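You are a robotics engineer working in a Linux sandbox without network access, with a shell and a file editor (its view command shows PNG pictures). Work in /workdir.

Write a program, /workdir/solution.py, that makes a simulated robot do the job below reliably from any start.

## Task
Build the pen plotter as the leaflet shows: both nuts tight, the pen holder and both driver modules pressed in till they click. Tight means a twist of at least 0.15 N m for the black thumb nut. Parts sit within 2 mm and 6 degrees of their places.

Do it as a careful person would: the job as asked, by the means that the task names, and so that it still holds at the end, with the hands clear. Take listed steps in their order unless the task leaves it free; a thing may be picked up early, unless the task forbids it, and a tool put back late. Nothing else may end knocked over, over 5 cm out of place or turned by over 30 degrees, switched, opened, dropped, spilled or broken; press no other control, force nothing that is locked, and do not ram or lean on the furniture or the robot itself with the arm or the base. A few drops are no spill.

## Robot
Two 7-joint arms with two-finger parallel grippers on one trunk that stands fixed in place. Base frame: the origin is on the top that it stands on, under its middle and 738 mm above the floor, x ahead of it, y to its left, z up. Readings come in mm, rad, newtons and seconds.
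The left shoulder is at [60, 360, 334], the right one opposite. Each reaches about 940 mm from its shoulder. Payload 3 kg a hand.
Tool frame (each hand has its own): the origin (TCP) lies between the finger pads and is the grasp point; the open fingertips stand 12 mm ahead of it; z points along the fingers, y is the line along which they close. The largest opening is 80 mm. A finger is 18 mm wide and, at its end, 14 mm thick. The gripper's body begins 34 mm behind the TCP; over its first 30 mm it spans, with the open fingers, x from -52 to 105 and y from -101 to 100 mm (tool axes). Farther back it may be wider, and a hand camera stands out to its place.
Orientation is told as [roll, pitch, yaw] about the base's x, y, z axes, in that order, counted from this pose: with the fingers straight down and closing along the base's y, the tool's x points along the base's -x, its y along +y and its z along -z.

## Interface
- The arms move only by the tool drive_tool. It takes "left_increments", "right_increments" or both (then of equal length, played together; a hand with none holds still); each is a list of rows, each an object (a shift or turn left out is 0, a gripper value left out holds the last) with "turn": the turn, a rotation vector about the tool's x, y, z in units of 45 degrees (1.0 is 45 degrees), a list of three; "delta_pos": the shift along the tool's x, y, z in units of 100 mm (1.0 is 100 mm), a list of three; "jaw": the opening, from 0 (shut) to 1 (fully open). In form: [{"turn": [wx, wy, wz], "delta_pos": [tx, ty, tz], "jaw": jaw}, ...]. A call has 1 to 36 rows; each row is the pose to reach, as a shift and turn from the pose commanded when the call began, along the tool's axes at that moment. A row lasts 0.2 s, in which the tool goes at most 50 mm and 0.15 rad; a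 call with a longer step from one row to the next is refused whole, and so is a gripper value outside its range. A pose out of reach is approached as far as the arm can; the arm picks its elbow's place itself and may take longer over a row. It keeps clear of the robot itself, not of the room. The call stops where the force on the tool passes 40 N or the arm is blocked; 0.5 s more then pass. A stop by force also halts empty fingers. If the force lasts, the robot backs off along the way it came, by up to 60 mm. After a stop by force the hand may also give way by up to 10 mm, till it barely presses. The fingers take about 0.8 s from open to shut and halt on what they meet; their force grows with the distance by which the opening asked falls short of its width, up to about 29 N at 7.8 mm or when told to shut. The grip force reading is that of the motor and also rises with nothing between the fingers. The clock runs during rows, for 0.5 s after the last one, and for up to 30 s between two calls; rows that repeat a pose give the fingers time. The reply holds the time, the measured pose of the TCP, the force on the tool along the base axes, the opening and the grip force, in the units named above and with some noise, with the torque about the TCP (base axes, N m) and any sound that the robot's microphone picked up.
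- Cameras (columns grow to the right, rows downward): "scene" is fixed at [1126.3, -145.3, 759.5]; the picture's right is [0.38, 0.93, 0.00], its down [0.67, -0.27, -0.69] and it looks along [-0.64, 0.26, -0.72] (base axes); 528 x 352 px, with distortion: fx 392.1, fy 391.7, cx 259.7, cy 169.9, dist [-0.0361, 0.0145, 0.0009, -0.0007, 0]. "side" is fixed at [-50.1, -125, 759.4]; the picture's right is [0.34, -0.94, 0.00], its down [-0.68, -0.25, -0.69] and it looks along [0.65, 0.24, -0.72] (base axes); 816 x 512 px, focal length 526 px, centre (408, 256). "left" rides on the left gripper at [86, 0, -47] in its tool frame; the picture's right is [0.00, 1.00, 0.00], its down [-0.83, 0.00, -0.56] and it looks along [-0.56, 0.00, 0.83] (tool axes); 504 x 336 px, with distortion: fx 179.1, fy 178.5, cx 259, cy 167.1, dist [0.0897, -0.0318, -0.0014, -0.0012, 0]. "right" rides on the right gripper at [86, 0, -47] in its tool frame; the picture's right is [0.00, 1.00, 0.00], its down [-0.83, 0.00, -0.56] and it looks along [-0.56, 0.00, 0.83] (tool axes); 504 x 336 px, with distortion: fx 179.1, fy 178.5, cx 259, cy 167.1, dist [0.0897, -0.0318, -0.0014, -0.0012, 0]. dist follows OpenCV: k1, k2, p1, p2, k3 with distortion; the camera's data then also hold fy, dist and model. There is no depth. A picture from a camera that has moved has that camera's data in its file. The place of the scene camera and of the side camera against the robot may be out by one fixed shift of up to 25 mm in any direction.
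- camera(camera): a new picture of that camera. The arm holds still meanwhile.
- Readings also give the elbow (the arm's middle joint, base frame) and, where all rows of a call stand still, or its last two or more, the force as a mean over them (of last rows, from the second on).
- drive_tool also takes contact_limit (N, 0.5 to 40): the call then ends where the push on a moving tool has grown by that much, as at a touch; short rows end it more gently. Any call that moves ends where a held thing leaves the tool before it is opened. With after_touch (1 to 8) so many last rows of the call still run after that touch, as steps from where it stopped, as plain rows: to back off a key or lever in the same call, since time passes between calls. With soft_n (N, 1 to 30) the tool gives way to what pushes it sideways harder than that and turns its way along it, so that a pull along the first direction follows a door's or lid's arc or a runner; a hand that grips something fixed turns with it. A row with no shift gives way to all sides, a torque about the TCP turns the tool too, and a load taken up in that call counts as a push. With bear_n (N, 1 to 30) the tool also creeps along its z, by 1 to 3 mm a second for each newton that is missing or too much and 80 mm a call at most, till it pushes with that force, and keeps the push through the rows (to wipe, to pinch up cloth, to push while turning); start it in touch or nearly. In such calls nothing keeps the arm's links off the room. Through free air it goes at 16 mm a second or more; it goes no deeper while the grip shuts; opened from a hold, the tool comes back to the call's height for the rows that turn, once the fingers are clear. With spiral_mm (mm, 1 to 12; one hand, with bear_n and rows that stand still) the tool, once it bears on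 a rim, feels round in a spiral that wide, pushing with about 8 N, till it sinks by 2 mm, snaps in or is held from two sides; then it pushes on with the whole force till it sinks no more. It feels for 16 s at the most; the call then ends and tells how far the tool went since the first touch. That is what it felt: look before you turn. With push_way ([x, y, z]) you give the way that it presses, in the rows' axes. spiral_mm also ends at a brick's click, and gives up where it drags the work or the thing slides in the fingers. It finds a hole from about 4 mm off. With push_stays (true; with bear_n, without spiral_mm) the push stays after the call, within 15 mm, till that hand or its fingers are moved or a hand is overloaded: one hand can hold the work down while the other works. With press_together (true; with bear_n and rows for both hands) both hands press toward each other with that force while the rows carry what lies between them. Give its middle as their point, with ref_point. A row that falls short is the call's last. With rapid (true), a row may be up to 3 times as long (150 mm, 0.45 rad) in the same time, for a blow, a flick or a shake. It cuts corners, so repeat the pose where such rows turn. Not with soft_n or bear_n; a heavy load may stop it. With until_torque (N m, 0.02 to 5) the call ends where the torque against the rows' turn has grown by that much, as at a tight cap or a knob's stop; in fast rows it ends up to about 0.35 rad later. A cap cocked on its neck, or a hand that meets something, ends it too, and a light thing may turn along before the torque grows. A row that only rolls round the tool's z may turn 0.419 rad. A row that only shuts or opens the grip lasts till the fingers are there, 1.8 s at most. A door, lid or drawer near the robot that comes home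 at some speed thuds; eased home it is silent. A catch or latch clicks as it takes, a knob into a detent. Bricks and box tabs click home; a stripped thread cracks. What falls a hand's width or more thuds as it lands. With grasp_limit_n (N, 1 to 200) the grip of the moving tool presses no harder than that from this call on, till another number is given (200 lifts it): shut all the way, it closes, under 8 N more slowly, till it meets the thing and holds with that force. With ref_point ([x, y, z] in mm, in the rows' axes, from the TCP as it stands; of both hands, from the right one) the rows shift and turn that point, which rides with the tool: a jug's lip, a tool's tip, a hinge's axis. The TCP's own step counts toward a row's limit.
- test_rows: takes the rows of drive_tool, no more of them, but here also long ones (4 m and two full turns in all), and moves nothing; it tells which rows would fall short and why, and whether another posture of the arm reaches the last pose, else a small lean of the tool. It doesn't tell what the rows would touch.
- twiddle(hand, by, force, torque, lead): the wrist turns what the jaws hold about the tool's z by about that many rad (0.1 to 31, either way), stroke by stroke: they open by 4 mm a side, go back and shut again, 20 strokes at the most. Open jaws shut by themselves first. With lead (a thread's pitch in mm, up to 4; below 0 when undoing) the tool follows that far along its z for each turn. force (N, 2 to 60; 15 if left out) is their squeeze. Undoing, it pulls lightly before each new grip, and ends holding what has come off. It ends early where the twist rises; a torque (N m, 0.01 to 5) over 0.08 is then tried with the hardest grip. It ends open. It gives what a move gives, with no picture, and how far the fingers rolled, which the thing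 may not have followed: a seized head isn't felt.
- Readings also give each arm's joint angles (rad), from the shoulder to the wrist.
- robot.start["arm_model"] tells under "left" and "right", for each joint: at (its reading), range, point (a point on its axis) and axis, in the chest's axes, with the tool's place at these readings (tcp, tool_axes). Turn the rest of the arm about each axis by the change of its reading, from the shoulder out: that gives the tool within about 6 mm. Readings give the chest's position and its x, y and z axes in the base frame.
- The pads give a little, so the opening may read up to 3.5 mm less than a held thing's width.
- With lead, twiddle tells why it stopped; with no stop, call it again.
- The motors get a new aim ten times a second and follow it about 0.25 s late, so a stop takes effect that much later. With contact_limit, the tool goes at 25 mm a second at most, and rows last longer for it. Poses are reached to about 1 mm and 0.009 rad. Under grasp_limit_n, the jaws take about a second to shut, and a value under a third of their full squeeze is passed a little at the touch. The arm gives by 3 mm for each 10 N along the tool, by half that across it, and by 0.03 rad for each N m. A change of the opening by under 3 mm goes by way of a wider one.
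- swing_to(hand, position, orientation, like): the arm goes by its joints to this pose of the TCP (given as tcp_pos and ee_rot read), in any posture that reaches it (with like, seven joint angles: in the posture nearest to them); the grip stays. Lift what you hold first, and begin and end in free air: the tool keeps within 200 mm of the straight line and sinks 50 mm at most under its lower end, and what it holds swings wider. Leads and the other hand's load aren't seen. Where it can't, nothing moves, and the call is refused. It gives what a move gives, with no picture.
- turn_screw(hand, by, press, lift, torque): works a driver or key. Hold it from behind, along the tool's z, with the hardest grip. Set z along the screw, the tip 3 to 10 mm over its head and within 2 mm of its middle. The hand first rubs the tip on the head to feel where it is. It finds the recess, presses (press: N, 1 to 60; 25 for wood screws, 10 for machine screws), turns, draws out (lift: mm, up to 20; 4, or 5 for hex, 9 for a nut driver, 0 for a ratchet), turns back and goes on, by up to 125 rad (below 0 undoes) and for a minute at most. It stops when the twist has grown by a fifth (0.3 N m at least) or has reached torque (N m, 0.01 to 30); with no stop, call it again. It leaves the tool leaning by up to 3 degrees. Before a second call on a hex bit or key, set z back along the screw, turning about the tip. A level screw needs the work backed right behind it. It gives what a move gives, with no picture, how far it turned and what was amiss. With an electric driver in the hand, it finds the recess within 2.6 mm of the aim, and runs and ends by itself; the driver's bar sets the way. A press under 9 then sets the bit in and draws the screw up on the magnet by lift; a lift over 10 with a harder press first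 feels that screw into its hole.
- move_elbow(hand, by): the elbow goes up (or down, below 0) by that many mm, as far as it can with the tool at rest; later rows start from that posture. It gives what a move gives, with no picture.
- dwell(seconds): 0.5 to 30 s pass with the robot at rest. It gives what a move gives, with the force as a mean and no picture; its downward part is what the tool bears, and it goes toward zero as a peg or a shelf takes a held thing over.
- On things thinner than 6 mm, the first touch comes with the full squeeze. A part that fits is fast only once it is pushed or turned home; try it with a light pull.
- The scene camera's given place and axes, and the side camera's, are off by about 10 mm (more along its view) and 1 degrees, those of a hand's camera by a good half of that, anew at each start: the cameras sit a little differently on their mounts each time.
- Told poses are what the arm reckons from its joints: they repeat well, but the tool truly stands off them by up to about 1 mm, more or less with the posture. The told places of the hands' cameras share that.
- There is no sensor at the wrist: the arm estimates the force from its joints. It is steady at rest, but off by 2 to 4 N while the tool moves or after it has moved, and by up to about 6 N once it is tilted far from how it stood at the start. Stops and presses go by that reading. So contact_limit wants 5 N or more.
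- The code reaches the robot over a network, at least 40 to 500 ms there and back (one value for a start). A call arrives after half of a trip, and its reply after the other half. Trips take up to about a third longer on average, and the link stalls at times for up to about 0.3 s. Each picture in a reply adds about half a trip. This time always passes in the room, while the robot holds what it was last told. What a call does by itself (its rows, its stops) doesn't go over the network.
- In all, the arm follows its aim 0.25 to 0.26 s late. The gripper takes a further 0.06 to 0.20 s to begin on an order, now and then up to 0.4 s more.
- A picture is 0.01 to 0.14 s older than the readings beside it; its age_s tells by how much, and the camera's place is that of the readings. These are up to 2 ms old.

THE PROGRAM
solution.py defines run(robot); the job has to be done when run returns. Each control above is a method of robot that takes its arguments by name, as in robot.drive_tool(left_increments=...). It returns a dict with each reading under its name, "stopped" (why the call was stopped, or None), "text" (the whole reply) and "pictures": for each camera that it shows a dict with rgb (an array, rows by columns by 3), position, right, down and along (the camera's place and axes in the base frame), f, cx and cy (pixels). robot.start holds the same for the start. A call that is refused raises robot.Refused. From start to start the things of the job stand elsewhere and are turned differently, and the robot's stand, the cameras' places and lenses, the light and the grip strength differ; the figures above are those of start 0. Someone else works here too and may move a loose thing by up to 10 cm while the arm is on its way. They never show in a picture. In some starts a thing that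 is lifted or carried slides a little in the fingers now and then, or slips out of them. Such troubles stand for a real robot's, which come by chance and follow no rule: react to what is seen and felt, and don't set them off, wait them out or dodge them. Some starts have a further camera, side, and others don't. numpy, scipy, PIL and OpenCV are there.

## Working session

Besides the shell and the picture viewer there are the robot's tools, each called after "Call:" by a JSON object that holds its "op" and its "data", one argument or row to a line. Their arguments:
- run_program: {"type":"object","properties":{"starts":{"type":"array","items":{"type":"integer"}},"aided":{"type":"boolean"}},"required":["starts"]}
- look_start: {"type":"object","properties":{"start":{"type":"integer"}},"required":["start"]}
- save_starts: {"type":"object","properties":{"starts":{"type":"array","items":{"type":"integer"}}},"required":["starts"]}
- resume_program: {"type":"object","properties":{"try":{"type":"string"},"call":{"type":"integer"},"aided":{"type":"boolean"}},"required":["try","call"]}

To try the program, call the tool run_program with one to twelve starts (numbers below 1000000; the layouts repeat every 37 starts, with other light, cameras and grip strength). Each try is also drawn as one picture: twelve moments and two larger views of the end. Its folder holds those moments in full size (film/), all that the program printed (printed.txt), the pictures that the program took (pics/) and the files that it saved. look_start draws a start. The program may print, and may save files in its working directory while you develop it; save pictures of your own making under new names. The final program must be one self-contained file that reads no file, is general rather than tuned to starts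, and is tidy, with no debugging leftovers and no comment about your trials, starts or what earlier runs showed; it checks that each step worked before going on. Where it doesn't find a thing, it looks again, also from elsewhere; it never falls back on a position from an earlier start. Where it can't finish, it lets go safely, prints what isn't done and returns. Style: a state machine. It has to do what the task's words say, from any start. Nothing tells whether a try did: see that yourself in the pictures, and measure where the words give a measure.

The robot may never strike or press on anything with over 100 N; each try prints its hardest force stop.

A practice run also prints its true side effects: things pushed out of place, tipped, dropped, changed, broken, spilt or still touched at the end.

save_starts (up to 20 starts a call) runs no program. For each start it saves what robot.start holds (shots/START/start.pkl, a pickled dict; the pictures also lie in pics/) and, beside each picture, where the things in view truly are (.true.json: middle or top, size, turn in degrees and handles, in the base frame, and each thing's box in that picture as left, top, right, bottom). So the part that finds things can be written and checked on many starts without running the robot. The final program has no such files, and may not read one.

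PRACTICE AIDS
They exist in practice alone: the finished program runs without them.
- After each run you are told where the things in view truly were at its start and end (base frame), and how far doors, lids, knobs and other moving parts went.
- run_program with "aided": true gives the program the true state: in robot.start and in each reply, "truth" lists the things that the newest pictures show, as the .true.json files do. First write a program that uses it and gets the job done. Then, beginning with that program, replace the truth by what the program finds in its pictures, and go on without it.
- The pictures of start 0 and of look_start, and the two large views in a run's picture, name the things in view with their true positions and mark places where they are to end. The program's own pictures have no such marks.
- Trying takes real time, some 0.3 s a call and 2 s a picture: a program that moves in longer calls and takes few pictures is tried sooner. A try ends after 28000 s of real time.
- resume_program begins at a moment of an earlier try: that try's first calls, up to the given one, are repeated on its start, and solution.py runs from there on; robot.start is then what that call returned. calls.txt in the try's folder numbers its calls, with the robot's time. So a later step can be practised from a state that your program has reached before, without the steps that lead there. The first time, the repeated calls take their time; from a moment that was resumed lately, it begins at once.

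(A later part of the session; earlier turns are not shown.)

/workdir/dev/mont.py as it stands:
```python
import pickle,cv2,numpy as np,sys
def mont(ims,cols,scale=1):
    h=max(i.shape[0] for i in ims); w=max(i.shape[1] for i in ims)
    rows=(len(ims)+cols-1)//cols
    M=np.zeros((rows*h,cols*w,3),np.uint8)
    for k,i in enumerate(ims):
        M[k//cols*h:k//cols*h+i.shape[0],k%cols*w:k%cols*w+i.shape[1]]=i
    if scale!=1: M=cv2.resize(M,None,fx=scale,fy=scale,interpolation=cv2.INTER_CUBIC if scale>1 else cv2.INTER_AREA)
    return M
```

View /workdir/runs/003_start1/pics/000_side.png

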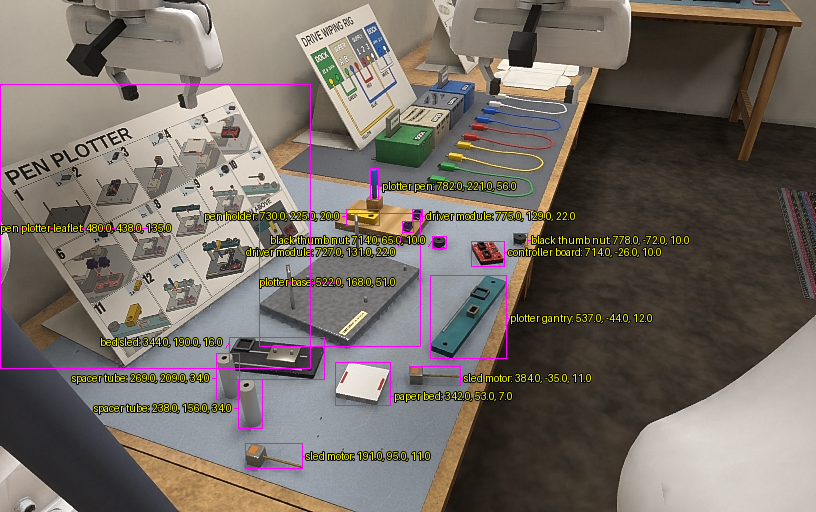

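```bash
cd /workdir; cat > dev/lib0.py <<'E'
import numpy as np, cv2, pickle, time
from scipy.spatial.transform import Rotation as Rot
R0=np.diag([-1.,1,-1])
def rpy2R(r): return Rot.from_euler('xyz',r).as_matrix()@R0
def R2rpy(R): return Rot.from_matrix(R@R0).as_euler('xyz')
def Rz(a): return Rot.from_euler('z',a).as_matrix()
def orient(yaw,pitch=0,roll=0):
    return Rz(np.radians(yaw))@Rot.from_euler('y',np.radians(pitch)).as_matrix()@Rot.from_euler('x',np.radians(roll)).as_matrix()@R0
CAM=np.array([86.,0,-47])
class Arm:
    def __init__(s,robot,hand):
        s.r=robot; s.h=hand; s.last=robot.start; s.sync(robot.start); s.n=0
    def sync(s,rep):
        s.p=np.array(rep[s.h+'_tcp_pos'],float); s.R=rpy2R(rep[s.h+'_ee_rot'])
    def rows(s,p,R,step=40,astep=0.13,jaw=None,hold=0):
        d=s.R.T@(np.array(p,float)-s.p); w=Rot.from_matrix(s.R.T@R).as_rotvec()
        n=int(max(1,np.ceil(np.linalg.norm(d)/step),np.ceil(np.linalg.norm(w)/astep)))
        out=[]
        for i in list(range(1,n+1))+[n]*hold:
            row={'delta_pos':list(d*i/n/100),'turn':list(w*i/n/(np.pi/4))}
            if jaw is not None: row['jaw']=jaw/80
            out.append(row)
        return out
    def go(s,p,R=None,step=40,jaw=None,hold=0,show=True,**kw):
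        R=s.R if R is None else R
        t=time.time()
        rep=s.r.drive_tool(**{s.h+'_increments':s.rows(p,R,step,jaw=jaw,hold=hold)},**kw)
        s.p=np.array(p,float); s.R=R
        if rep['stopped']: s.sync(rep)
        s.last=rep
        if show: print(s.h,'go',np.round(p,1),'->',rep[s.h+'_tcp_pos'],rep[s.h+'_ee_rot'],'F',rep[s.h+'_ft_force'],'gap',rep[s.h+'_finger_gap'],rep['stopped'],'t',rep['time'],list(rep.get('pictures',{})),round(time.time()-t,1))
        return rep
    def snap(s,name,cam=None):
        cam=cam or s.h
        rep=s.r.camera(camera=cam); p=dict(rep['pictures'][cam]); p['truth']=rep.get('truth')
        p['tcp']=rep.get(s.h+'_tcp_pos'); p['rot']=rep.get(s.h+'_ee_rot'); p['joints']=rep.get(s.h+'_joint angles')
        pickle.dump(p,open(name+'.pkl','wb')); return rep
E
cat dev/lib0.py > solution.py; cat >> solution.py <<'E'
def run(robot):
    L=Arm(robot,'left')
    print([m for m in dir(robot) if not m.startswith('_')])
    rep=L.go([530,330,330],orient(0),jaw=80)
    print(rep['text'])
    R=orient(90,-25)
    L.go([530,300,330],R)
    up=np.array([0,0.45,0.89]); n=np.array([0,-0.89,0.45])
    k=0
    for s_,dist,xs in [(160,230,[526]),(225,125,[370,450,530,610,690]),(150,125,[690,610,530,450,370]),(95,130,[370,450,530,610,690])]:
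        for x in xs:
            c=np.array([x,391-(x-526)*0.017,2])+up*s_+n*dist
            L.go(c-R@CAM,R,contact_limit=None) if False else L.go(c-R@CAM,R)
            rep=L.snap('leaf%02d'%k); k+=1
    print(rep['text'])
    L.go([530,300,330],R)
E
```

```text
(no output)
```

Call:
{"op": "run_program", "data": {
  "starts": [0]
}}

```text
start 0: the program ran to its end; ended at 39 s after 35 calls; force stops 0; side effects: none; picture: runs/004_start0/film.png
truly, at the start (base frame, mm): plotter base middle [554.0, 218.0, 51.0], turned 2.0 degrees; bed sled middle [357.0, 238.0, 16.0], turned -11.0 degrees; paper bed middle [385.0, 28.0, 7.0], turned 5.0 degrees; plotter gantry middle [553.0, 13.0, 12.0], turned -1.0 degrees; sled motor middle [304.0, 60.0, 11.0], turned 18.0 degrees; spacer tube middle [320.0, 139.0, 34.0], turned 12.0 degrees; sled motor middle [231.0, 35.0, 11.0], turned -16.0 degrees; spacer tube middle [267.0, 217.0, 34.0], turned -31.0 degrees; controller board middle [579.0, 74.0, 10.0], turned 6.0 degrees; plotter pen middle [772.0, 300.0, 56.0], turned 4.0 degrees; black thumb nut middle [779.0, 43.0, 10.0], turned 22.0 degrees; black thumb nut middle [859.0, 98.0, 10.0], turned -8.0 degrees; driver module middle [727.0, 205.0, 22.0], turned 4.0 degrees; driver module middle [775.0, 208.0, 22.0], turned 4.0 degrees; pen holder middle [720.0, 299.0, 20.0], turned 4.0 degrees; pen plotter leaflet middle [526.0, 487.0, 135.0], turned -1.0 degrees
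truly, at the end (base frame, mm): plotter base middle [554.0, 218.0, 51.0], turned 2.0 degrees; bed sled middle [357.0, 238.0, 16.0], turned -11.0 degrees; paper bed middle [385.0, 28.0, 7.0], turned 5.0 degrees; plotter gantry middle [553.0, 13.0, 12.0], turned -1.0 degrees; sled motor middle [304.0, 60.0, 11.0], turned 18.0 degrees; spacer tube middle [320.0, 139.0, 34.0], turned 12.0 degrees; sled motor middle [231.0, 35.0, 11.0], turned -16.0 degrees; spacer tube middle [267.0, 217.0, 34.0], turned -31.0 degrees; controller board middle [579.0, 74.0, 10.0], turned 6.0 degrees; plotter pen middle [772.0, 300.0, 56.0], turned 4.0 degrees; black thumb nut middle [779.0, 43.0, 10.0], turned 22.0 degrees; black thumb nut middle [859.0, 98.0, 10.0], turned -8.0 degrees; driver module middle [727.0, 205.0, 22.0], turned 4.0 degrees; driver module middle [775.0, 208.0, 22.0], turned 4.0 degrees; pen holder middle [720.0, 299.0, 20.0], turned 4.0 degrees; pen plotter leaflet middle [526.0, 487.0, 135.0], turned -1.0 degrees

right_joint angles: [0.478, -0.012, 0.08, 2.087, 0.002, 1.066, 0.559]
right_elbow: [126.2, -318.0, 651.0]
left joints allow a turn about the tool's z of: [3.665, -2.094]
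chest position: [-0.0, -0.1, 334.0]
chest axes: [[1.0, 0.0, 0.0], [0.0, 1.0, 0.0], [0.0, 0.0, 1.0]]
left go [530 300 330] -> [530.0, 300.1, 329.7] [-0.005, -0.44, 1.576] F [1.6, -4.1, -0.5] gap 80.0 None t 5.0 [] 1.7
left go [526.  356.1 241.6] -> [525.6, 356.2, 241.4] [-0.004, -0.438, 1.57] F [-0.6, -2.1, -2.0] gap 80.0 None t 6.4 [] 0.7
left go [370.  481.5 252.2] -> [369.7, 481.2, 251.6] [-0.007, -0.437, 1.571] F [0.2, -2.0, -2.1] gap 80.0 None t 8.9 [] 1.1
left go [450.  480.1 252.2] -> [450.0, 480.2, 252.1] [0.0, -0.438, 1.571] F [0.9, -1.0, -1.8] gap 80.0 None t 10.9 [] 1.1
left go [530.  478.7 252.2] -> [530.4, 478.5, 251.8] [0.004, -0.437, 1.573] F [1.2, -1.5, -3.2] gap 80.0 None t 12.8 [] 1.2
left go [610.  477.4 252.2] -> [610.7, 477.3, 252.4] [0.004, -0.437, 1.571] F [2.3, -3.3, -3.8] gap 80.0 None t 14.7 [] 0.9
left go [690.  476.  252.2] -> [690.2, 476.3, 252.2] [0.004, -0.437, 1.571] F [3.2, -2.5, -2.1] gap 80.0 None t 16.6 [] 1.0
left go [690.  442.3 185.5] -> [689.7, 442.0, 185.7] [-0.002, -0.44, 1.573] F [-0.5, -2.4, -2.0] gap 80.0 None t 18.4 [] 0.8
left go [610.  443.6 185.5] -> [609.3, 443.9, 185.5] [-0.004, -0.438, 1.573] F [1.1, -1.9, -2.6] gap 80.0 None t 20.3 [] 1.0
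left go [530.  445.  185.5] -> [529.6, 445.0, 185.4] [-0.004, -0.438, 1.573] F [0.4, -3.6, -0.1] gap 80.0 None t 22.2 [] 0.8
left go [450.  446.3 185.5] -> [450.1, 446.4, 186.0] [-0.004, -0.438, 1.571] F [1.4, -1.9, -1.9] gap 80.0 None t 24.1 [] 1.1
left go [370.  447.7 185.5] -> [369.3, 448.0, 185.4] [-0.004, -0.438, 1.571] F [1.7, -1.3, -2.5] gap 80.0 None t 26.0 [] 0.9
left go [370.  418.5 138.8] -> [370.2, 418.7, 138.9] [0.0, -0.438, 1.573] F [0.8, -2.5, -2.5] gap 80.0 None t 27.8 [] 0.8
left go [450.  417.1 138.8] -> [450.6, 416.6, 139.3] [0.004, -0.436, 1.571] F [-0.9, -2.3, -1.5] gap 80.0 None t 29.7 [] 0.8
left go [530.  415.8 138.8] -> [530.5, 415.5, 138.4] [0.004, -0.436, 1.571] F [0.0, -3.5, -0.2] gap 80.0 None t 31.7 [] 0.9
left go [610.  414.4 138.8] -> [610.4, 414.4, 138.4] [0.003, -0.438, 1.571] F [-0.3, -3.3, -2.6] gap 80.0 None t 33.6 [] 1.0
left go [690.  413.1 138.8] -> [689.8, 413.8, 139.0] [0.003, -0.436, 1.573] F [1.2, -4.0, -3.4] gap 80.0 None t 35.5 [] 1.0
taken
left go [530 300 330] -> [529.5, 300.5, 329.8] [-0.002, -0.436, 1.572] F [0.2, -2.7, -2.1] gap 80.0 None t 38.4 [] 1.7
```

```bash
cd /workdir; ls runs/004_start0 runs/004_start0/pics; head -30 runs/004_start0/printed.txt; head runs/004_start0/calls.txt; ls
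```

```text
runs/004_start0:
calls.txt
film
film.png
leaf00.pkl
leaf01.pkl
leaf02.pkl
leaf03.pkl
leaf04.pkl
leaf05.pkl
leaf06.pkl
leaf07.pkl
leaf08.pkl
leaf09.pkl
leaf10.pkl
leaf11.pkl
leaf12.pkl
leaf13.pkl
leaf14.pkl
leaf15.pkl
pics
printed.txt
solution.py

runs/004_start0/pics:
000_left.json
000_left.png
000_right.json
000_right.png
000_scene.json
000_scene.png
000_side.json
000_side.png
005_left.json
005_left.png
007_left.json
007_left.png
009_left.json
009_left.png
012_left.json
012_left.png
014_left.json
014_left.png
016_left.json
016_left.png
019_left.json
019_left.png
021_left.json
021_left.png
023_left.json
023_left.png
026_left.json
026_left.png
028_left.json
028_left.png
030_left.json
030_left.png
033_left.json
033_left.png
035_left.json
035_left.png
037_left.json
037_left.png
040_left.json
040_left.png
['Refused', 'start']
left go [530 330 330] -> [529.8, 329.4, 330.1] [0.004, -0.002, 0.0] F [-2.5, 0.2, 0.3] gap 80.0 None t 1.6 [] 0.9
time: 1.6
left_tcp_pos: [529.8, 329.4, 330.1]
left_ee_rot: [0.004, -0.002, 0.0]
left_ft_force: [-2.5, 0.2, 0.3]
left_wrist_torque: [-0.07, -0.32, -0.08]
left_finger_gap: 80.0
left_grasp_force: 0.0
left_joint angles: [-0.089, -0.227, 0.148, 2.327, 0.035, 1.038, 0.038]
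left_elbow: [69.0, 348.9, 660.0]
right_tcp_pos: [519.8, -72.0, 330.4]
right_ee_rot: [0.0, 0.0, 0.0]
right_ft_force: [0.9, 0.8, -0.2]
right_wrist_torque: [-0.1, 0.13, 0.03]
right_finger_gap: 80.0
right_grasp_force: 0.1
right_joint angles: [0.478, -0.012, 0.08, 2.087, 0.002, 1.066, 0.559]
right_elbow: [126.2, -318.0, 651.0]
left joints allow a turn about the tool's z of: [3.665, -2.094]
chest position: [-0.0, -0.1, 334.0]
chest axes: [[1.0, 0.0, 0.0], [0.0, 1.0, 0.0], [0.0, 0.0, 1.0]]
left go [530 300 330] -> [530.0, 300.1, 329.7] [-0.005, -0.44, 1.576] F [1.6, -4.1, -0.5] gap 80.0 None t 5.0 [] 1.7
left go [526.  356.1 241.6] -> [525.6, 356.2, 241.4] [-0.004, -0.438, 1.57] F [-0.6, -2.1, -2.0] gap 80.0 None t 6.4 [] 0.7
left go [370.  481.5 252.2] -> [369.7, 481.2, 251.6] [-0.007, -0.437, 1.571] F [0.2, -2.0, -2.1] gap 80.0 None t 8.9 [] 1.1
left go [450.  480.1 252.2] -> [450.0, 480.2, 252.1] [0.0, -0.438, 1.571] F [0.9, -1.0, -1.8] gap 80.0 None t 10.9 [] 1.1
left go [530.  478.7 252.2] -> [530.4, 478.5, 251.8] [0.004, -0.437, 1.573] F [1.2, -1.5, -3.2] gap 80.0 None t 12.8 [] 1.2
left go [610.  477.4 252.2] -> [610.7, 477.3, 252.4] [0.004, -0.437, 1.571] F [2.3, -3.3, -3.8] gap 80.0 None t 14.7 [] 0.9
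left go [690.  476.  252.2] -> [690.2, 476.3, 252.2] [0.004, -0.437, 1.571] F [3.2, -2.5, -2.1] gap 80.0 None t 16.6 [] 1.0
left go [690.  442.3 185.5] -> [689.7, 442.0, 185.7] [-0.002, -0.44, 1.573] F [-0.5, -2.4, -2.0] gap 80.0 None t 18.4 [] 0.8
1 1.6 s drive_tool
2 5.0 s drive_tool
3 6.4 s drive_tool
4 6.8 s camera
5 8.9 s drive_tool
6 9.3 s camera
7 10.9 s drive_tool
8 11.2 s camera
9 12.8 s drive_tool
10 13.1 s camera
dev
pics
runs
shots
solution.py
start0
v
```

```bash
cd /workdir; cat > dev/cam.py <<'E'
import numpy as np,cv2,pickle
def project(p,P):
    P=np.asarray(P,float); d=P-p['position']
    z=d@p['along']; x=d@p['right']/z; y=d@p['down']/z
    k=p.get('dist',np.zeros(5)); r2=x*x+y*y
    rad=1+k[0]*r2+k[1]*r2*r2+k[4]*r2**3
    xd=x*rad+2*k[2]*x*y+k[3]*(r2+2*x*x); yd=y*rad+k[2]*(r2+2*y*y)+2*k[3]*x*y
    u=p['f']*xd+p['cx']; v=p.get('fy',p['f'])*yd+p['cy']
    bad=(z<=0)|(r2>3.4)
    return np.stack([np.where(bad,-1e4,u),np.where(bad,-1e4,v)],-1)
def ortho(p,o,ex,ey,w,h,res):
    X,Y=np.meshgrid(np.arange(int(w/res))*res,np.arange(int(h/res))*res)
    P=np.array(o)+X[...,None]*np.array(ex)+Y[...,None]*np.array(ey)
    uv=project(p,P).astype(np.float32)
    return cv2.remap(p['rgb'],uv[...,0],uv[...,1],cv2.INTER_LANCZOS4)
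def load(f): return pickle.load(open(f,'rb'))
E
python3 - <<'E'
import sys; sys.path.insert(0,'dev')
from mont import *
from cam import *
p=load('runs/004_start0/leaf00.pkl')
cv2.imwrite('v/a.png',mont([p['rgb'][::-1,::-1,::-1]],1,3))
E
```

```text
(no output)
```

View /workdir/v/a.png

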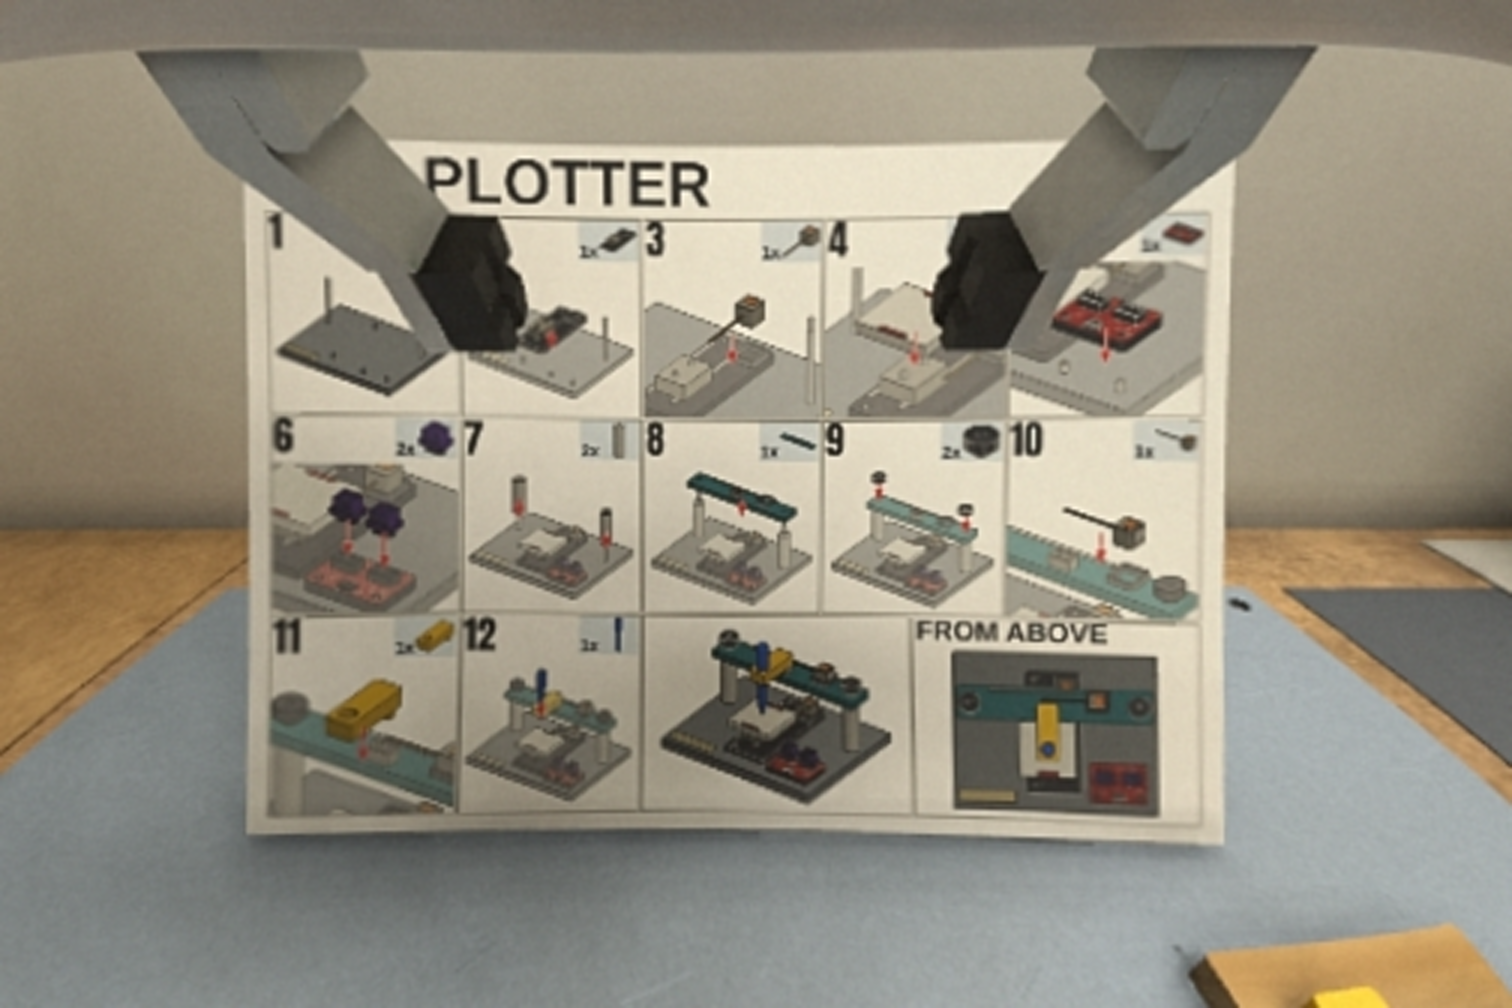

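```bash
cd /workdir; python3 - <<'E'
import sys; sys.path.insert(0,'dev')
from mont import *
from cam import *
def cell(k,dy=0):
    p=load('runs/004_start0/leaf%02d.pkl'%k)
    im=p['rgb'][::-1,::-1,::-1]
    return im[100+dy:260+dy,165:325]
cv2.imwrite('v/a.png',mont([cell(k) for k in [1,2,3,4,5,10]],3,3.3))
cv2.imwrite('v/b.png',mont([cell(k) for k in [9,8,7,6]]+[cell(k,45) for k in [11,12]],3,3.3))
p=load('runs/004_start0/leaf14.pkl')
cv2.imwrite('v/c.png',mont([p['rgb'][::-1,::-1,::-1][130:300,60:400]],1,4.6))
E
```

```text
(no output)
```

View /workdir/v/a.png

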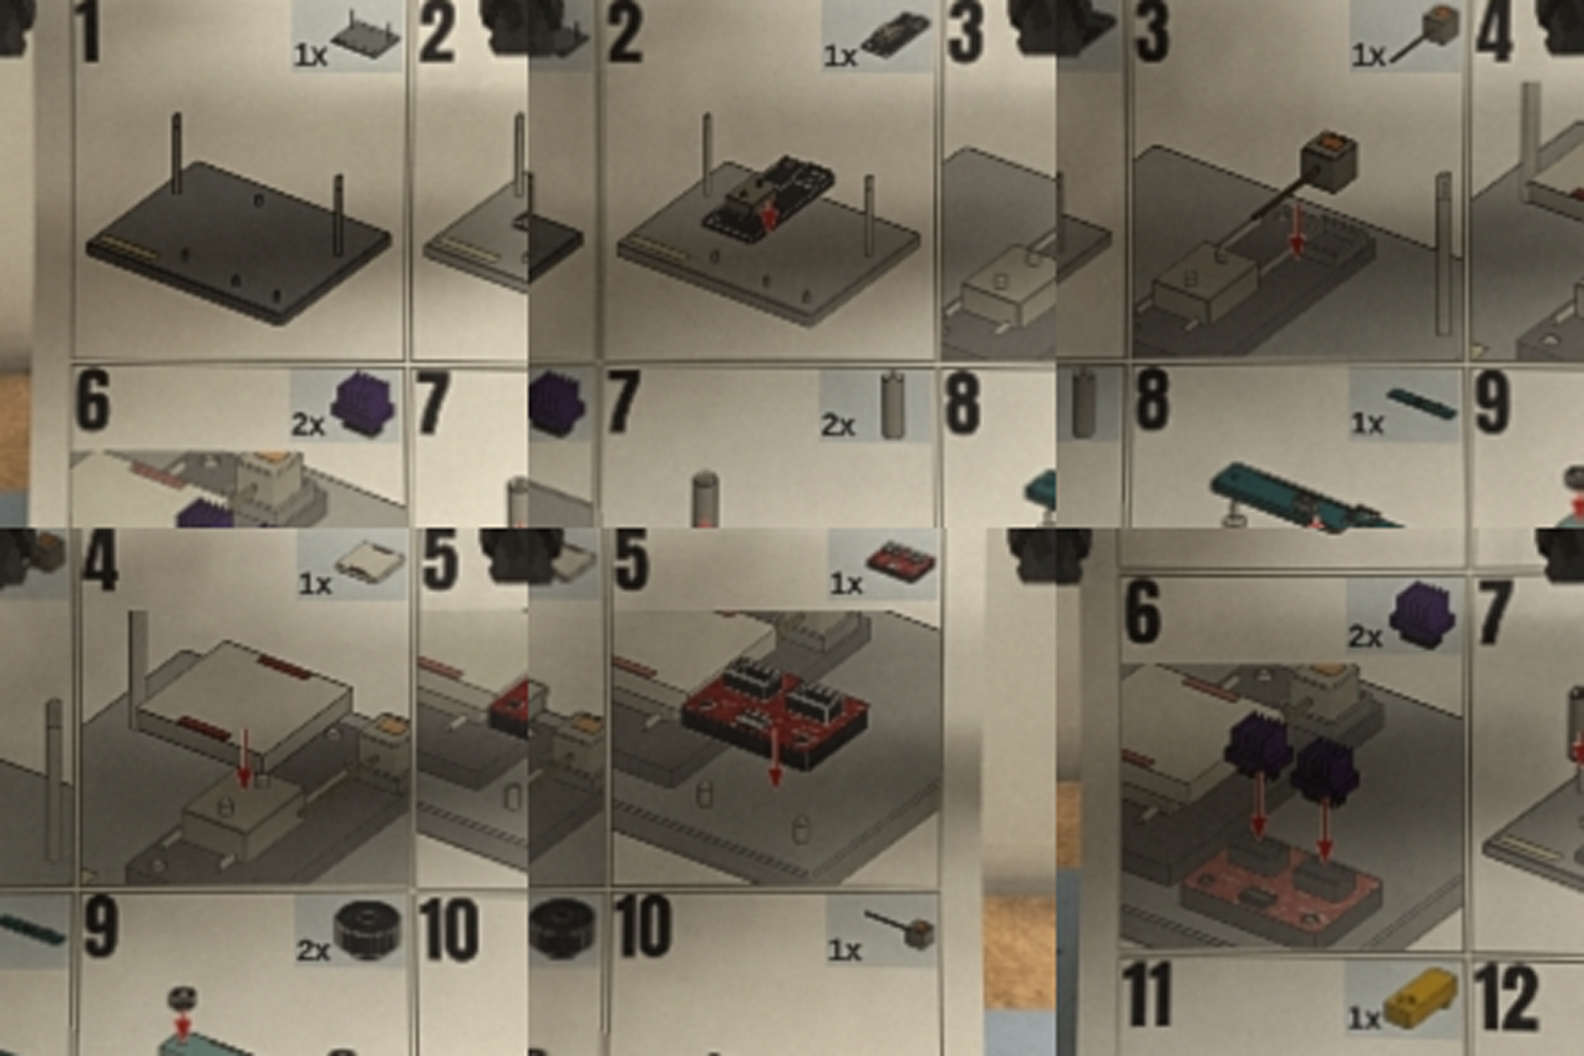

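View /workdir/v/b.png

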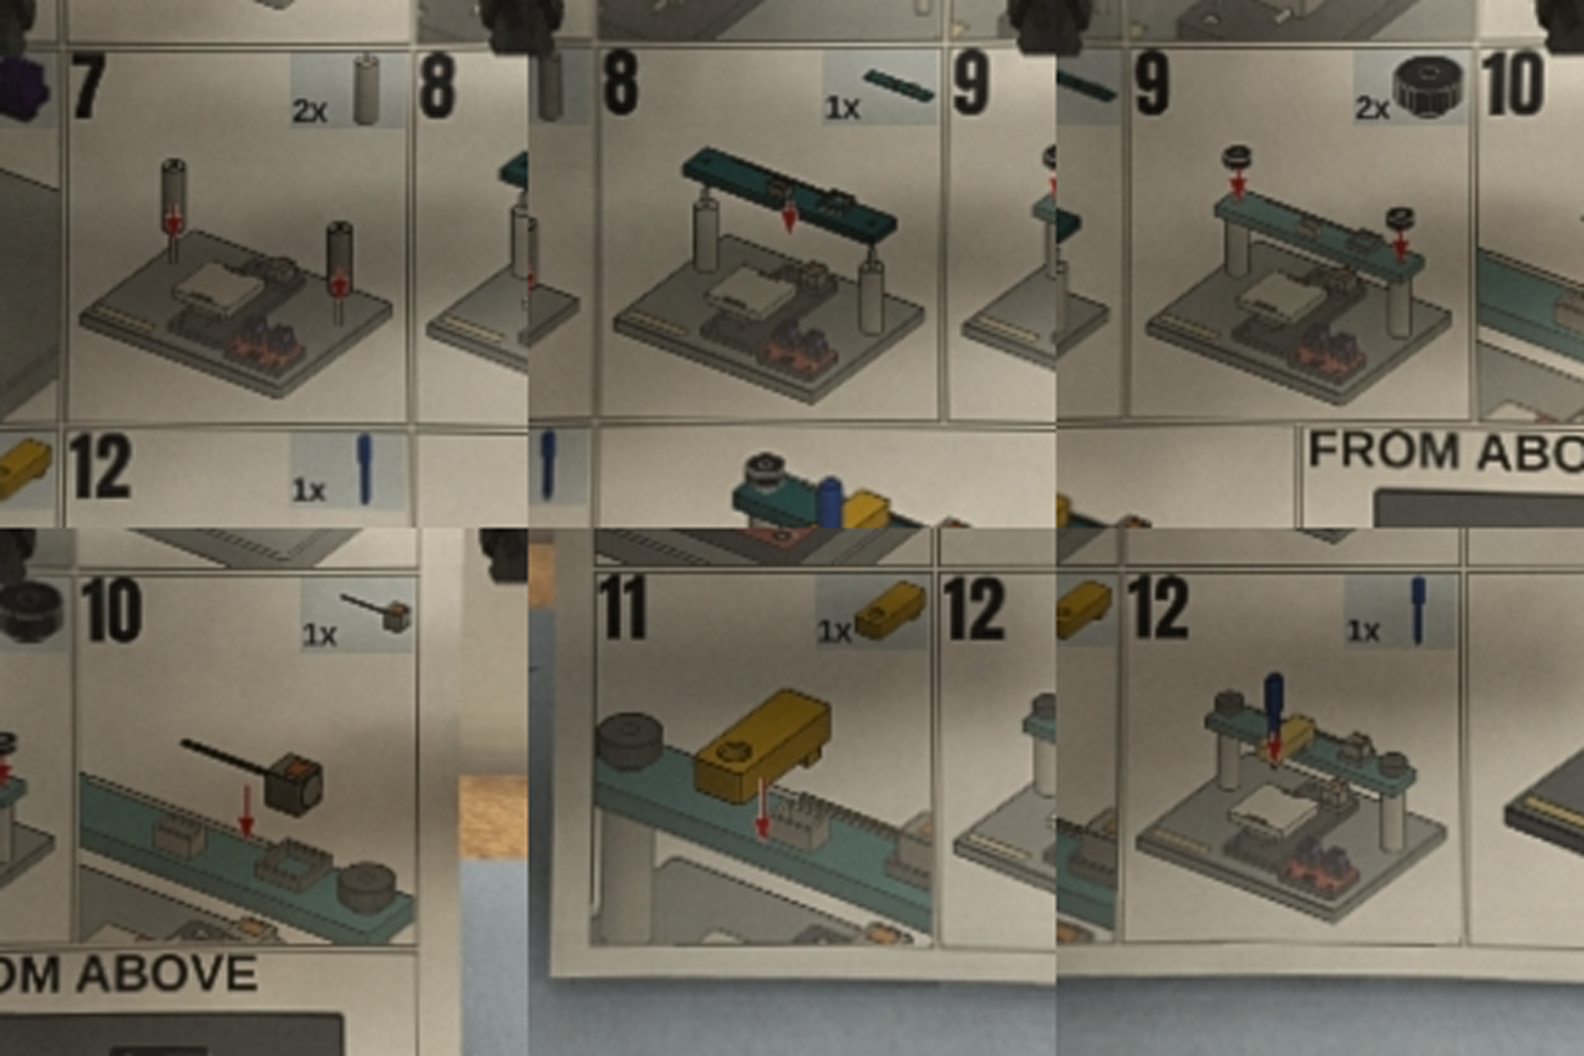

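View /workdir/v/c.png

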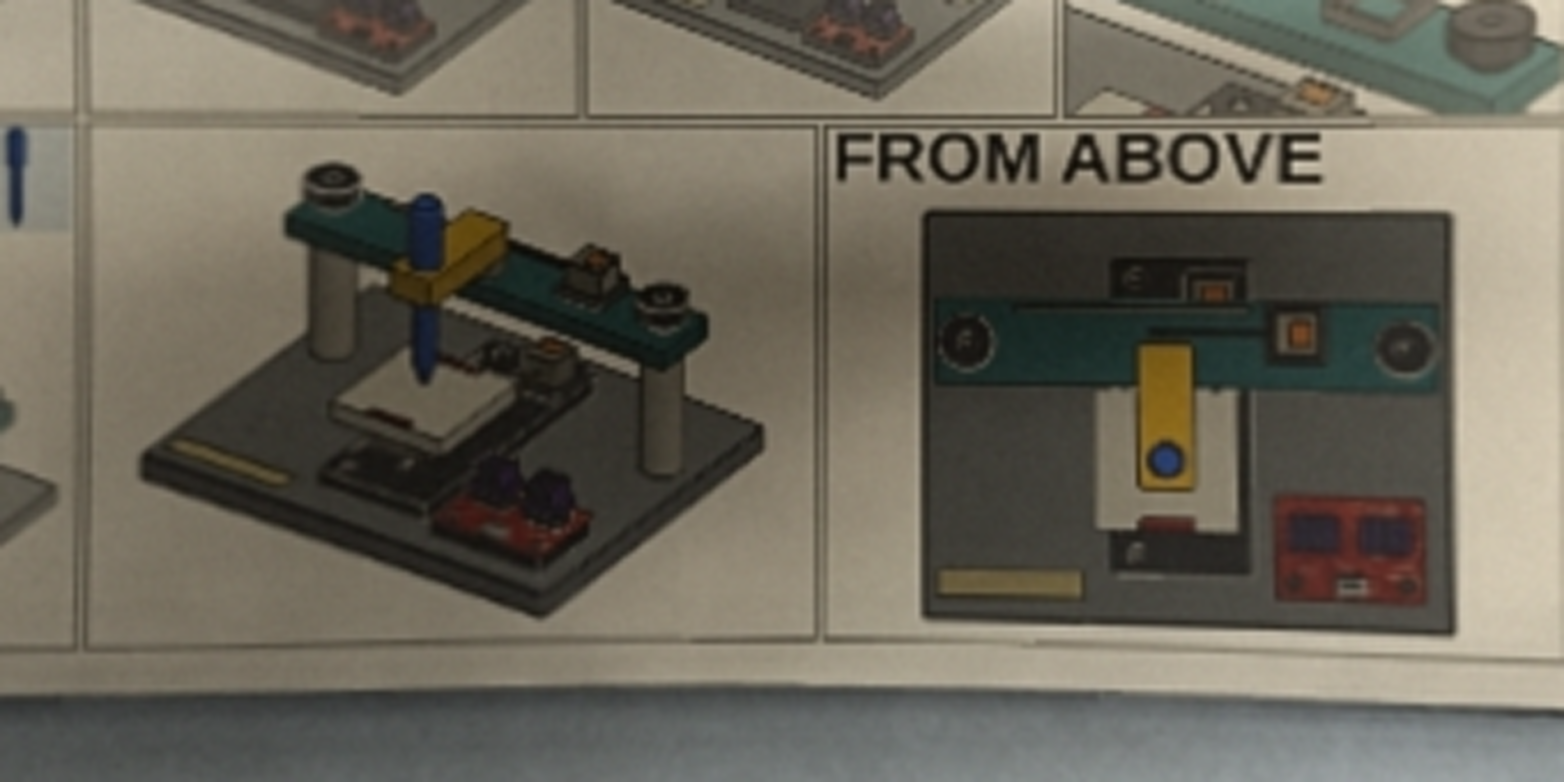

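```bash
cd /workdir; cat > dev/truth.py <<'E'
import json,glob
def truth(s):
    T={}
    for f in glob.glob(f'/workdir/shots/{s}/pics/*.true.json'):
        for t in json.load(open(f))['things']:
            T[(t['name'],tuple(t['centre']))]=t
    return [t for k,t in sorted(T.items())]
E
python3 - <<'E'
import sys; sys.path.insert(0,'dev')
from truth import *
import numpy as np,collections,cv2
from mont import mont
A=collections.defaultdict(list)
ims=[]
for s in range(37):
    im=np.full((330,440,3),255,np.uint8)
    for t in truth(s):
        c=np.array(t['centre'][:2]); l=np.linalg.norm(c-[60,360]); r=np.linalg.norm(c-[60,-360])
        A[t['name']].append((l,r,min(l,r)))
        box=cv2.boxPoints(((c[0],c[1]),tuple(t['size'][:2]),t['yaw']))
        pts=np.stack([(box[:,0]-120)*.53,(520-box[:,1])*.53],1)
        cv2.polylines(im,[np.round(pts*8).astype(np.int32)],True,(0,0,255) if t['size'][2]>50 else (0,0,0),1,cv2.LINE_AA,3)
    cv2.putText(im,str(s),(5,20),0,0.6,(0,0,0))
    cv2.rectangle(im,(0,0),(439,329),(200,200,200))
    ims.append(im)
for n,a in A.items():
    a=np.array(a); print(n,'left max',a[:,0].max().round(),'min',a[:,0].min().round(),'right',a[:,1].min().round(),a[:,1].max().round(),'best: top',np.sort(a[:,2])[::-1][:12].round())
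cv2.imwrite('v/a.png',mont(ims[:16],4))
E
```

```text
bed sled left max 393.0 min 297.0 right 582.0 695.0 best: top [393. 388. 372. 370. 360. 360. 359. 354. 352. 352. 350. 347.]
black thumb nut left max 901.0 min 679.0 right 695.0 978.0 best: top [884. 877. 877. 876. 875. 859. 856. 850. 845. 842. 842. 841.]
controller board left max 772.0 min 593.0 right 677.0 811.0 best: top [751. 743. 742. 740. 738. 736. 736. 735. 735. 734. 734. 732.]
driver module left max 798.0 min 656.0 right 771.0 932.0 best: top [798. 791. 784. 781. 773. 773. 773. 772. 771. 770. 769. 767.]
paper bed left max 548.0 min 390.0 right 432.0 529.0 best: top [481. 480. 475. 466. 465. 465. 464. 463. 461. 458. 453. 453.]
pen holder left max 730.0 min 643.0 right 820.0 943.0 best: top [730. 729. 712. 711. 710. 703. 701. 700. 700. 697. 697. 696.]
pen plotter leaflet left max 597.0 min 337.0 right 807.0 972.0 best: top [597. 583. 571. 563. 556. 555. 543. 539. 528. 523. 519. 510.]
plotter base left max 554.0 min 493.0 right 664.0 760.0 best: top [554. 548. 542. 541. 533. 531. 531. 529. 526. 526. 525. 524.]
plotter gantry left max 670.0 min 545.0 right 535.0 623.0 best: top [611. 608. 608. 604. 603. 601. 597. 596. 594. 593. 593. 592.]
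plotter pen left max 781.0 min 695.0 right 863.0 971.0 best: top [781. 781. 764. 761. 761. 755. 752. 751. 751. 749. 748. 747.]
sled motor left max 511.0 min 261.0 right 351.0 607.0 best: top [459. 441. 426. 421. 420. 419. 418. 418. 417. 416. 416. 416.]
spacer tube left max 379.0 min 204.0 right 491.0 740.0 best: top [379. 375. 374. 341. 339. 329. 327. 325. 320. 317. 316. 316.]
```

View /workdir/v/a.png

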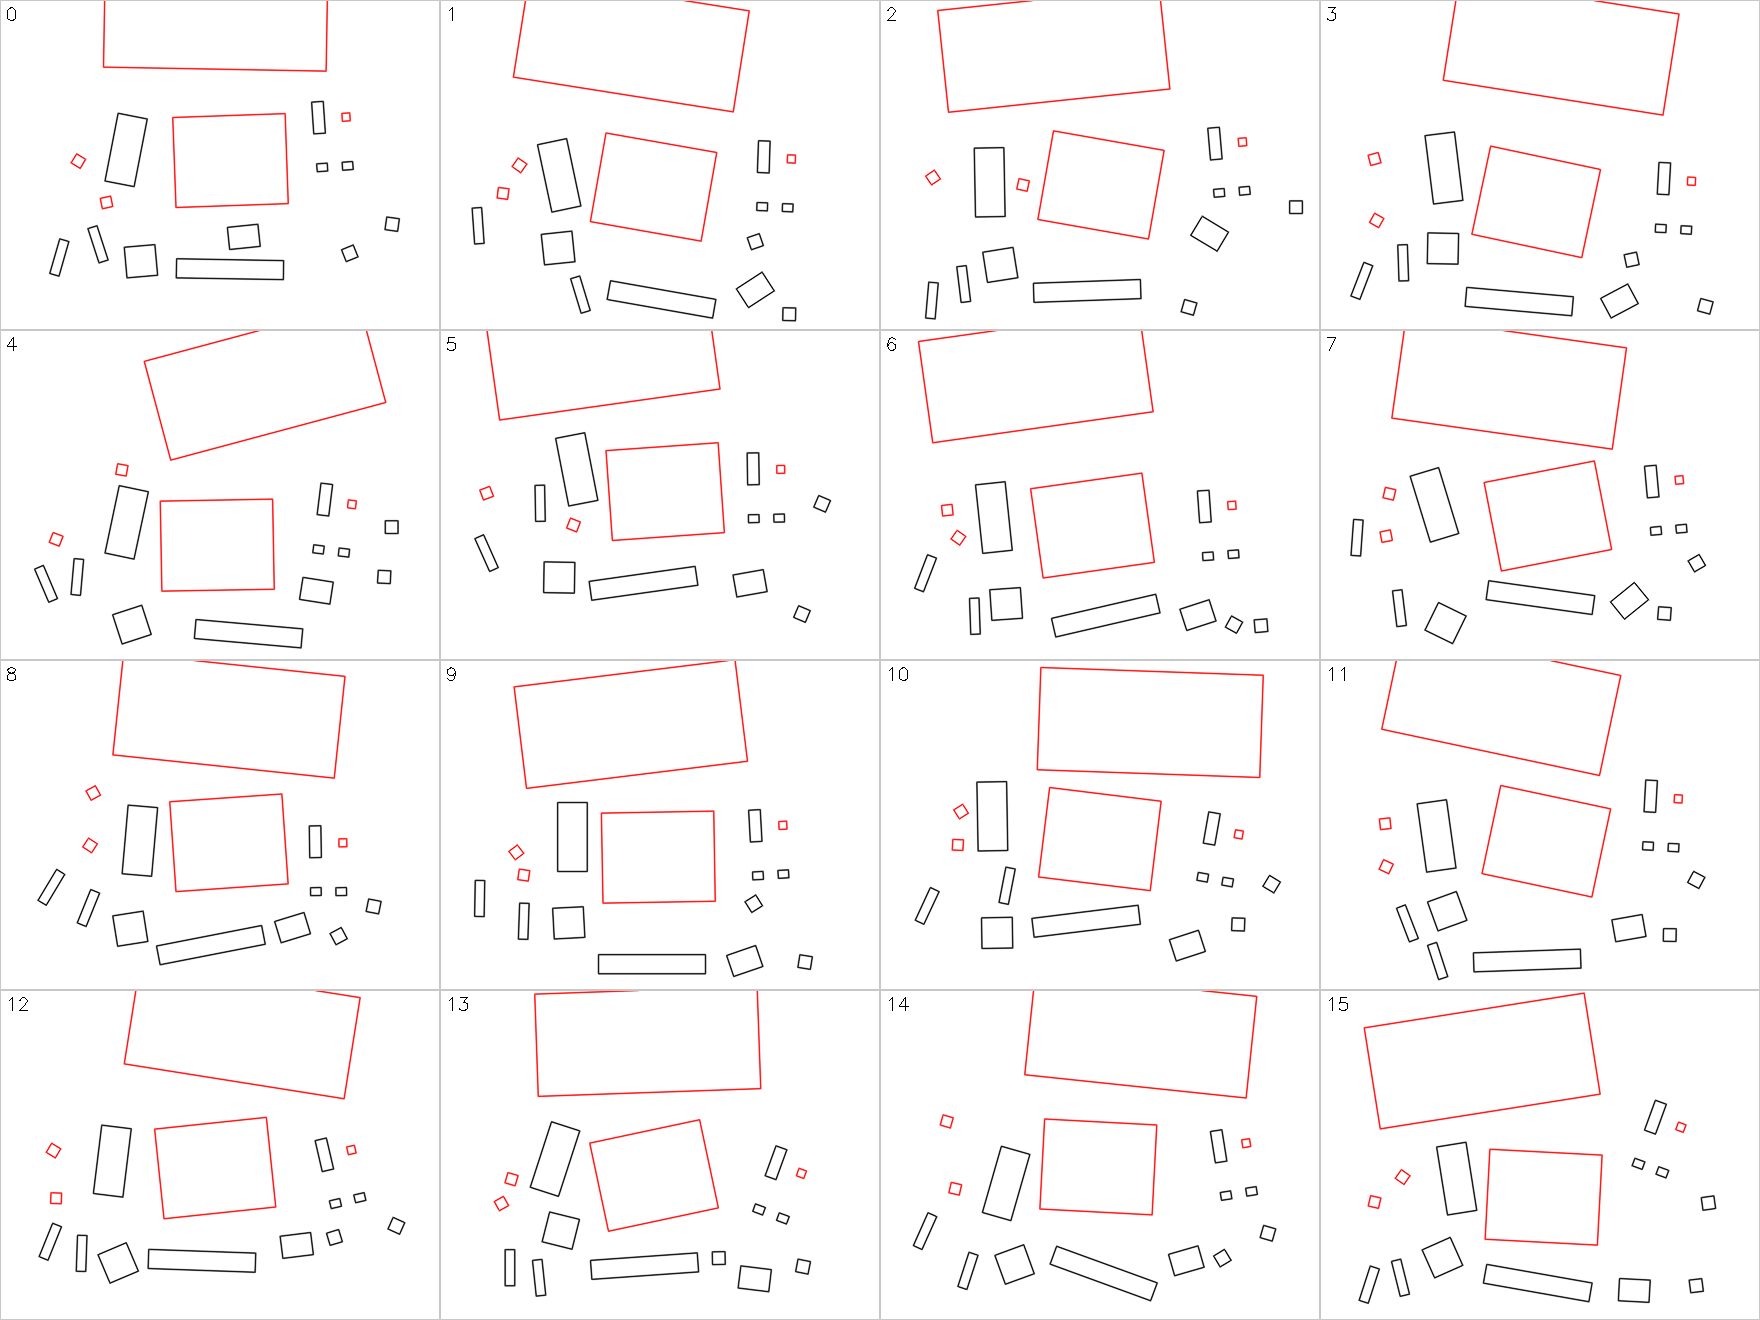

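```bash
cd /workdir; python3 - <<'E'
import sys; sys.path.insert(0,'dev')
from truth import *
import numpy as np
out=[]
for s in range(37):
    for t in truth(s):
        c=np.array(t['centre'][:2]); l=np.linalg.norm(c-[60,360]); r=np.linalg.norm(c-[60,-360])
        if min(l,r)>785 and 'leaf' not in t['name']: out.append((round(min(l,r)),s,t['name'][-6:],t['centre'],round(l),round(r)))
for o in sorted(out)[::-1]: print(o)
E
cat dev/lib0.py > solution.py; cat >> solution.py <<'E'
def run(robot):
    L=Arm(robot,'left')
    L.go([530,250,330],orient(0),jaw=80)
    for tilt in [0,10,20,30,40,47]:
        for d in [780,790,800,820,840,850,860,870,880,890]:
            R=orient(-20,-tilt); p=np.array([60+d*np.cos(np.radians(-20)),360+d*np.sin(np.radians(-20)),16])
            rep=robot.test_rows(left_increments=L.rows(p,R))
            if d==780 and tilt==0: print(rep)
            print(tilt,d,rep['text'][:260].replace('\n',' | '))
    k=0
    for (x,y,yaws) in [(330,120,[0,-90]),(450,100,[0,-90,60]),(560,170,[0,-90,-170,80]),(700,200,[0,-90,60]),(720,60,[0,-60])]:
        for yaw in yaws:
            R=orient(yaw,10)
            L.go(np.array([x,y,240])-R@CAM+Rz(np.radians(yaw))@[-60,0,0],R,hold=2)
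            L.snap('sv%02d'%k); k+=1
    L.go([530,250,330],orient(0))
E
```

```text
(884, 34, 'mb nut', [897.0, 76.0, 8.0], 884, 944)
(877, 36, 'mb nut', [866.0, -14.0, 10.0], 889, 877)
(877, 18, 'mb nut', [906.0, 130.0, 9.0], 877, 978)
(876, 27, 'mb nut', [872.0, -31.0, 10.0], 901, 876)
(875, 2, 'mb nut', [904.0, 130.0, 8.0], 875, 976)
(859, 31, 'mb nut', [879.0, 101.0, 10.0], 859, 940)
(856, 12, 'mb nut', [867.0, 76.0, 10.0], 856, 917)
(850, 23, 'mb nut', [851.0, 49.0, 10.0], 850, 890)
(845, 14, 'mb nut', [851.0, 62.0, 10.0], 845, 897)
(842, 6, 'mb nut', [838.0, -37.0, 10.0], 873, 842)
(842, 3, 'mb nut', [846.0, -57.0, 10.0], 890, 842)
(841, 4, 'mb nut', [844.0, 55.0, 10.0], 841, 887)
(841, 0, 'mb nut', [859.0, 98.0, 10.0], 841, 921)
(840, 10, 'mb nut', [858.0, 98.0, 10.0], 840, 920)
(838, 29, 'mb nut', [838.0, 49.0, 10.0], 838, 879)
(837, 30, 'mb nut', [855.0, 99.0, 10.0], 837, 918)
(837, 17, 'mb nut', [844.0, -66.0, 10.0], 892, 837)
(834, 16, 'mb nut', [838.0, -59.0, 10.0], 884, 834)
(834, 15, 'mb nut', [829.0, -37.0, 10.0], 865, 834)
(832, 26, 'mb nut', [822.0, 25.0, 10.0], 832, 854)
(831, 21, 'mb nut', [835.0, 60.0, 10.0], 831, 881)
(830, 19, 'mb nut', [833.0, -58.0, 10.0], 879, 830)
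(828, 15, 'mb nut', [852.0, 119.0, 10.0], 828, 926)
(826, 13, 'mb nut', [804.0, -1.0, 10.0], 827, 826)
(825, 4, 'mb nut', [858.0, 149.0, 10.0], 825, 947)
(823, 22, 'mb nut', [843.0, 108.0, 10.0], 823, 912)
(822, 8, 'mb nut', [824.0, 56.0, 10.0], 822, 870)
(821, 21, 'mb nut', [846.0, 122.0, 10.0], 821, 922)
(820, 24, 'mb nut', [797.0, 0.0, 10.0], 820, 820)
(819, 7, 'mb nut', [830.0, 81.0, 10.0], 819, 887)
(818, 5, 'mb nut', [802.0, -15.0, 10.0], 831, 818)
(816, 35, 'mb nut', [812.0, 43.0, 10.0], 816, 853)
(816, 18, 'mb nut', [804.0, -26.0, 10.0], 838, 816)
(814, 33, 'mb nut', [824.0, 78.0, 10.0], 814, 881)
(814, 25, 'mb nut', [805.0, -33.0, 10.0], 842, 814)
(812, 36, 'mb nut', [795.0, -15.0, 10.0], 825, 812)
(810, 30, 'mb nut', [812.0, -60.0, 10.0], 861, 810)
(810, 11, 'mb nut', [829.0, 106.0, 10.0], 810, 899)
(810, 9, 'mb nut', [808.0, -49.0, 10.0], 853, 810)
(809, 10, 'mb nut', [795.0, 22.0, 10.0], 809, 828)
(805, 31, 'mb nut', [829.0, 122.0, 10.0], 805, 908)
(804, 32, 'mb nut', [796.0, 37.0, 10.0], 804, 836)
(804, 23, 'mb nut', [782.0, -6.0, 10.0], 809, 804)
(803, 11, 'mb nut', [779.0, 2.0, 10.0], 803, 805)
(802, 22, 'mb nut', [788.0, -23.0, 10.0], 823, 802)
(800, 25, 'mb nut', [787.0, 27.0, 10.0], 800, 824)
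(798, 20, 'mb nut', [783.0, 22.0, 10.0], 798, 818)
(798, 5, 'mb nut', [840.0, 193.0, 10.0], 798, 956)
(798, 3, 'module', [810.0, 87.0, 22.0], 798, 873)
(797, 17, 'mb nut', [791.0, -42.0, 10.0], 834, 797)
(796, 26, 'mb nut', [782.0, -25.0, 10.0], 818, 796)
(796, 6, 'mb nut', [787.0, -35.0, 10.0], 827, 796)
(792, 28, 'mb nut', [796.0, 67.0, 10.0], 792, 851)
(791, 14, 'module', [820.0, 141.0, 22.0], 791, 910)
(789, 28, 'mb nut', [775.0, -27.0, 10.0], 813, 789)
(789, 7, 'mb nut', [769.0, -14.0, 10.0], 802, 789)
(787, 24, 'mb nut', [818.0, 147.0, 10.0], 787, 912)
(786, 0, 'mb nut', [779.0, 43.0, 10.0], 786, 824)
(785, 8, 'mb nut', [758.0, 0.0, 10.0], 785, 785)
```

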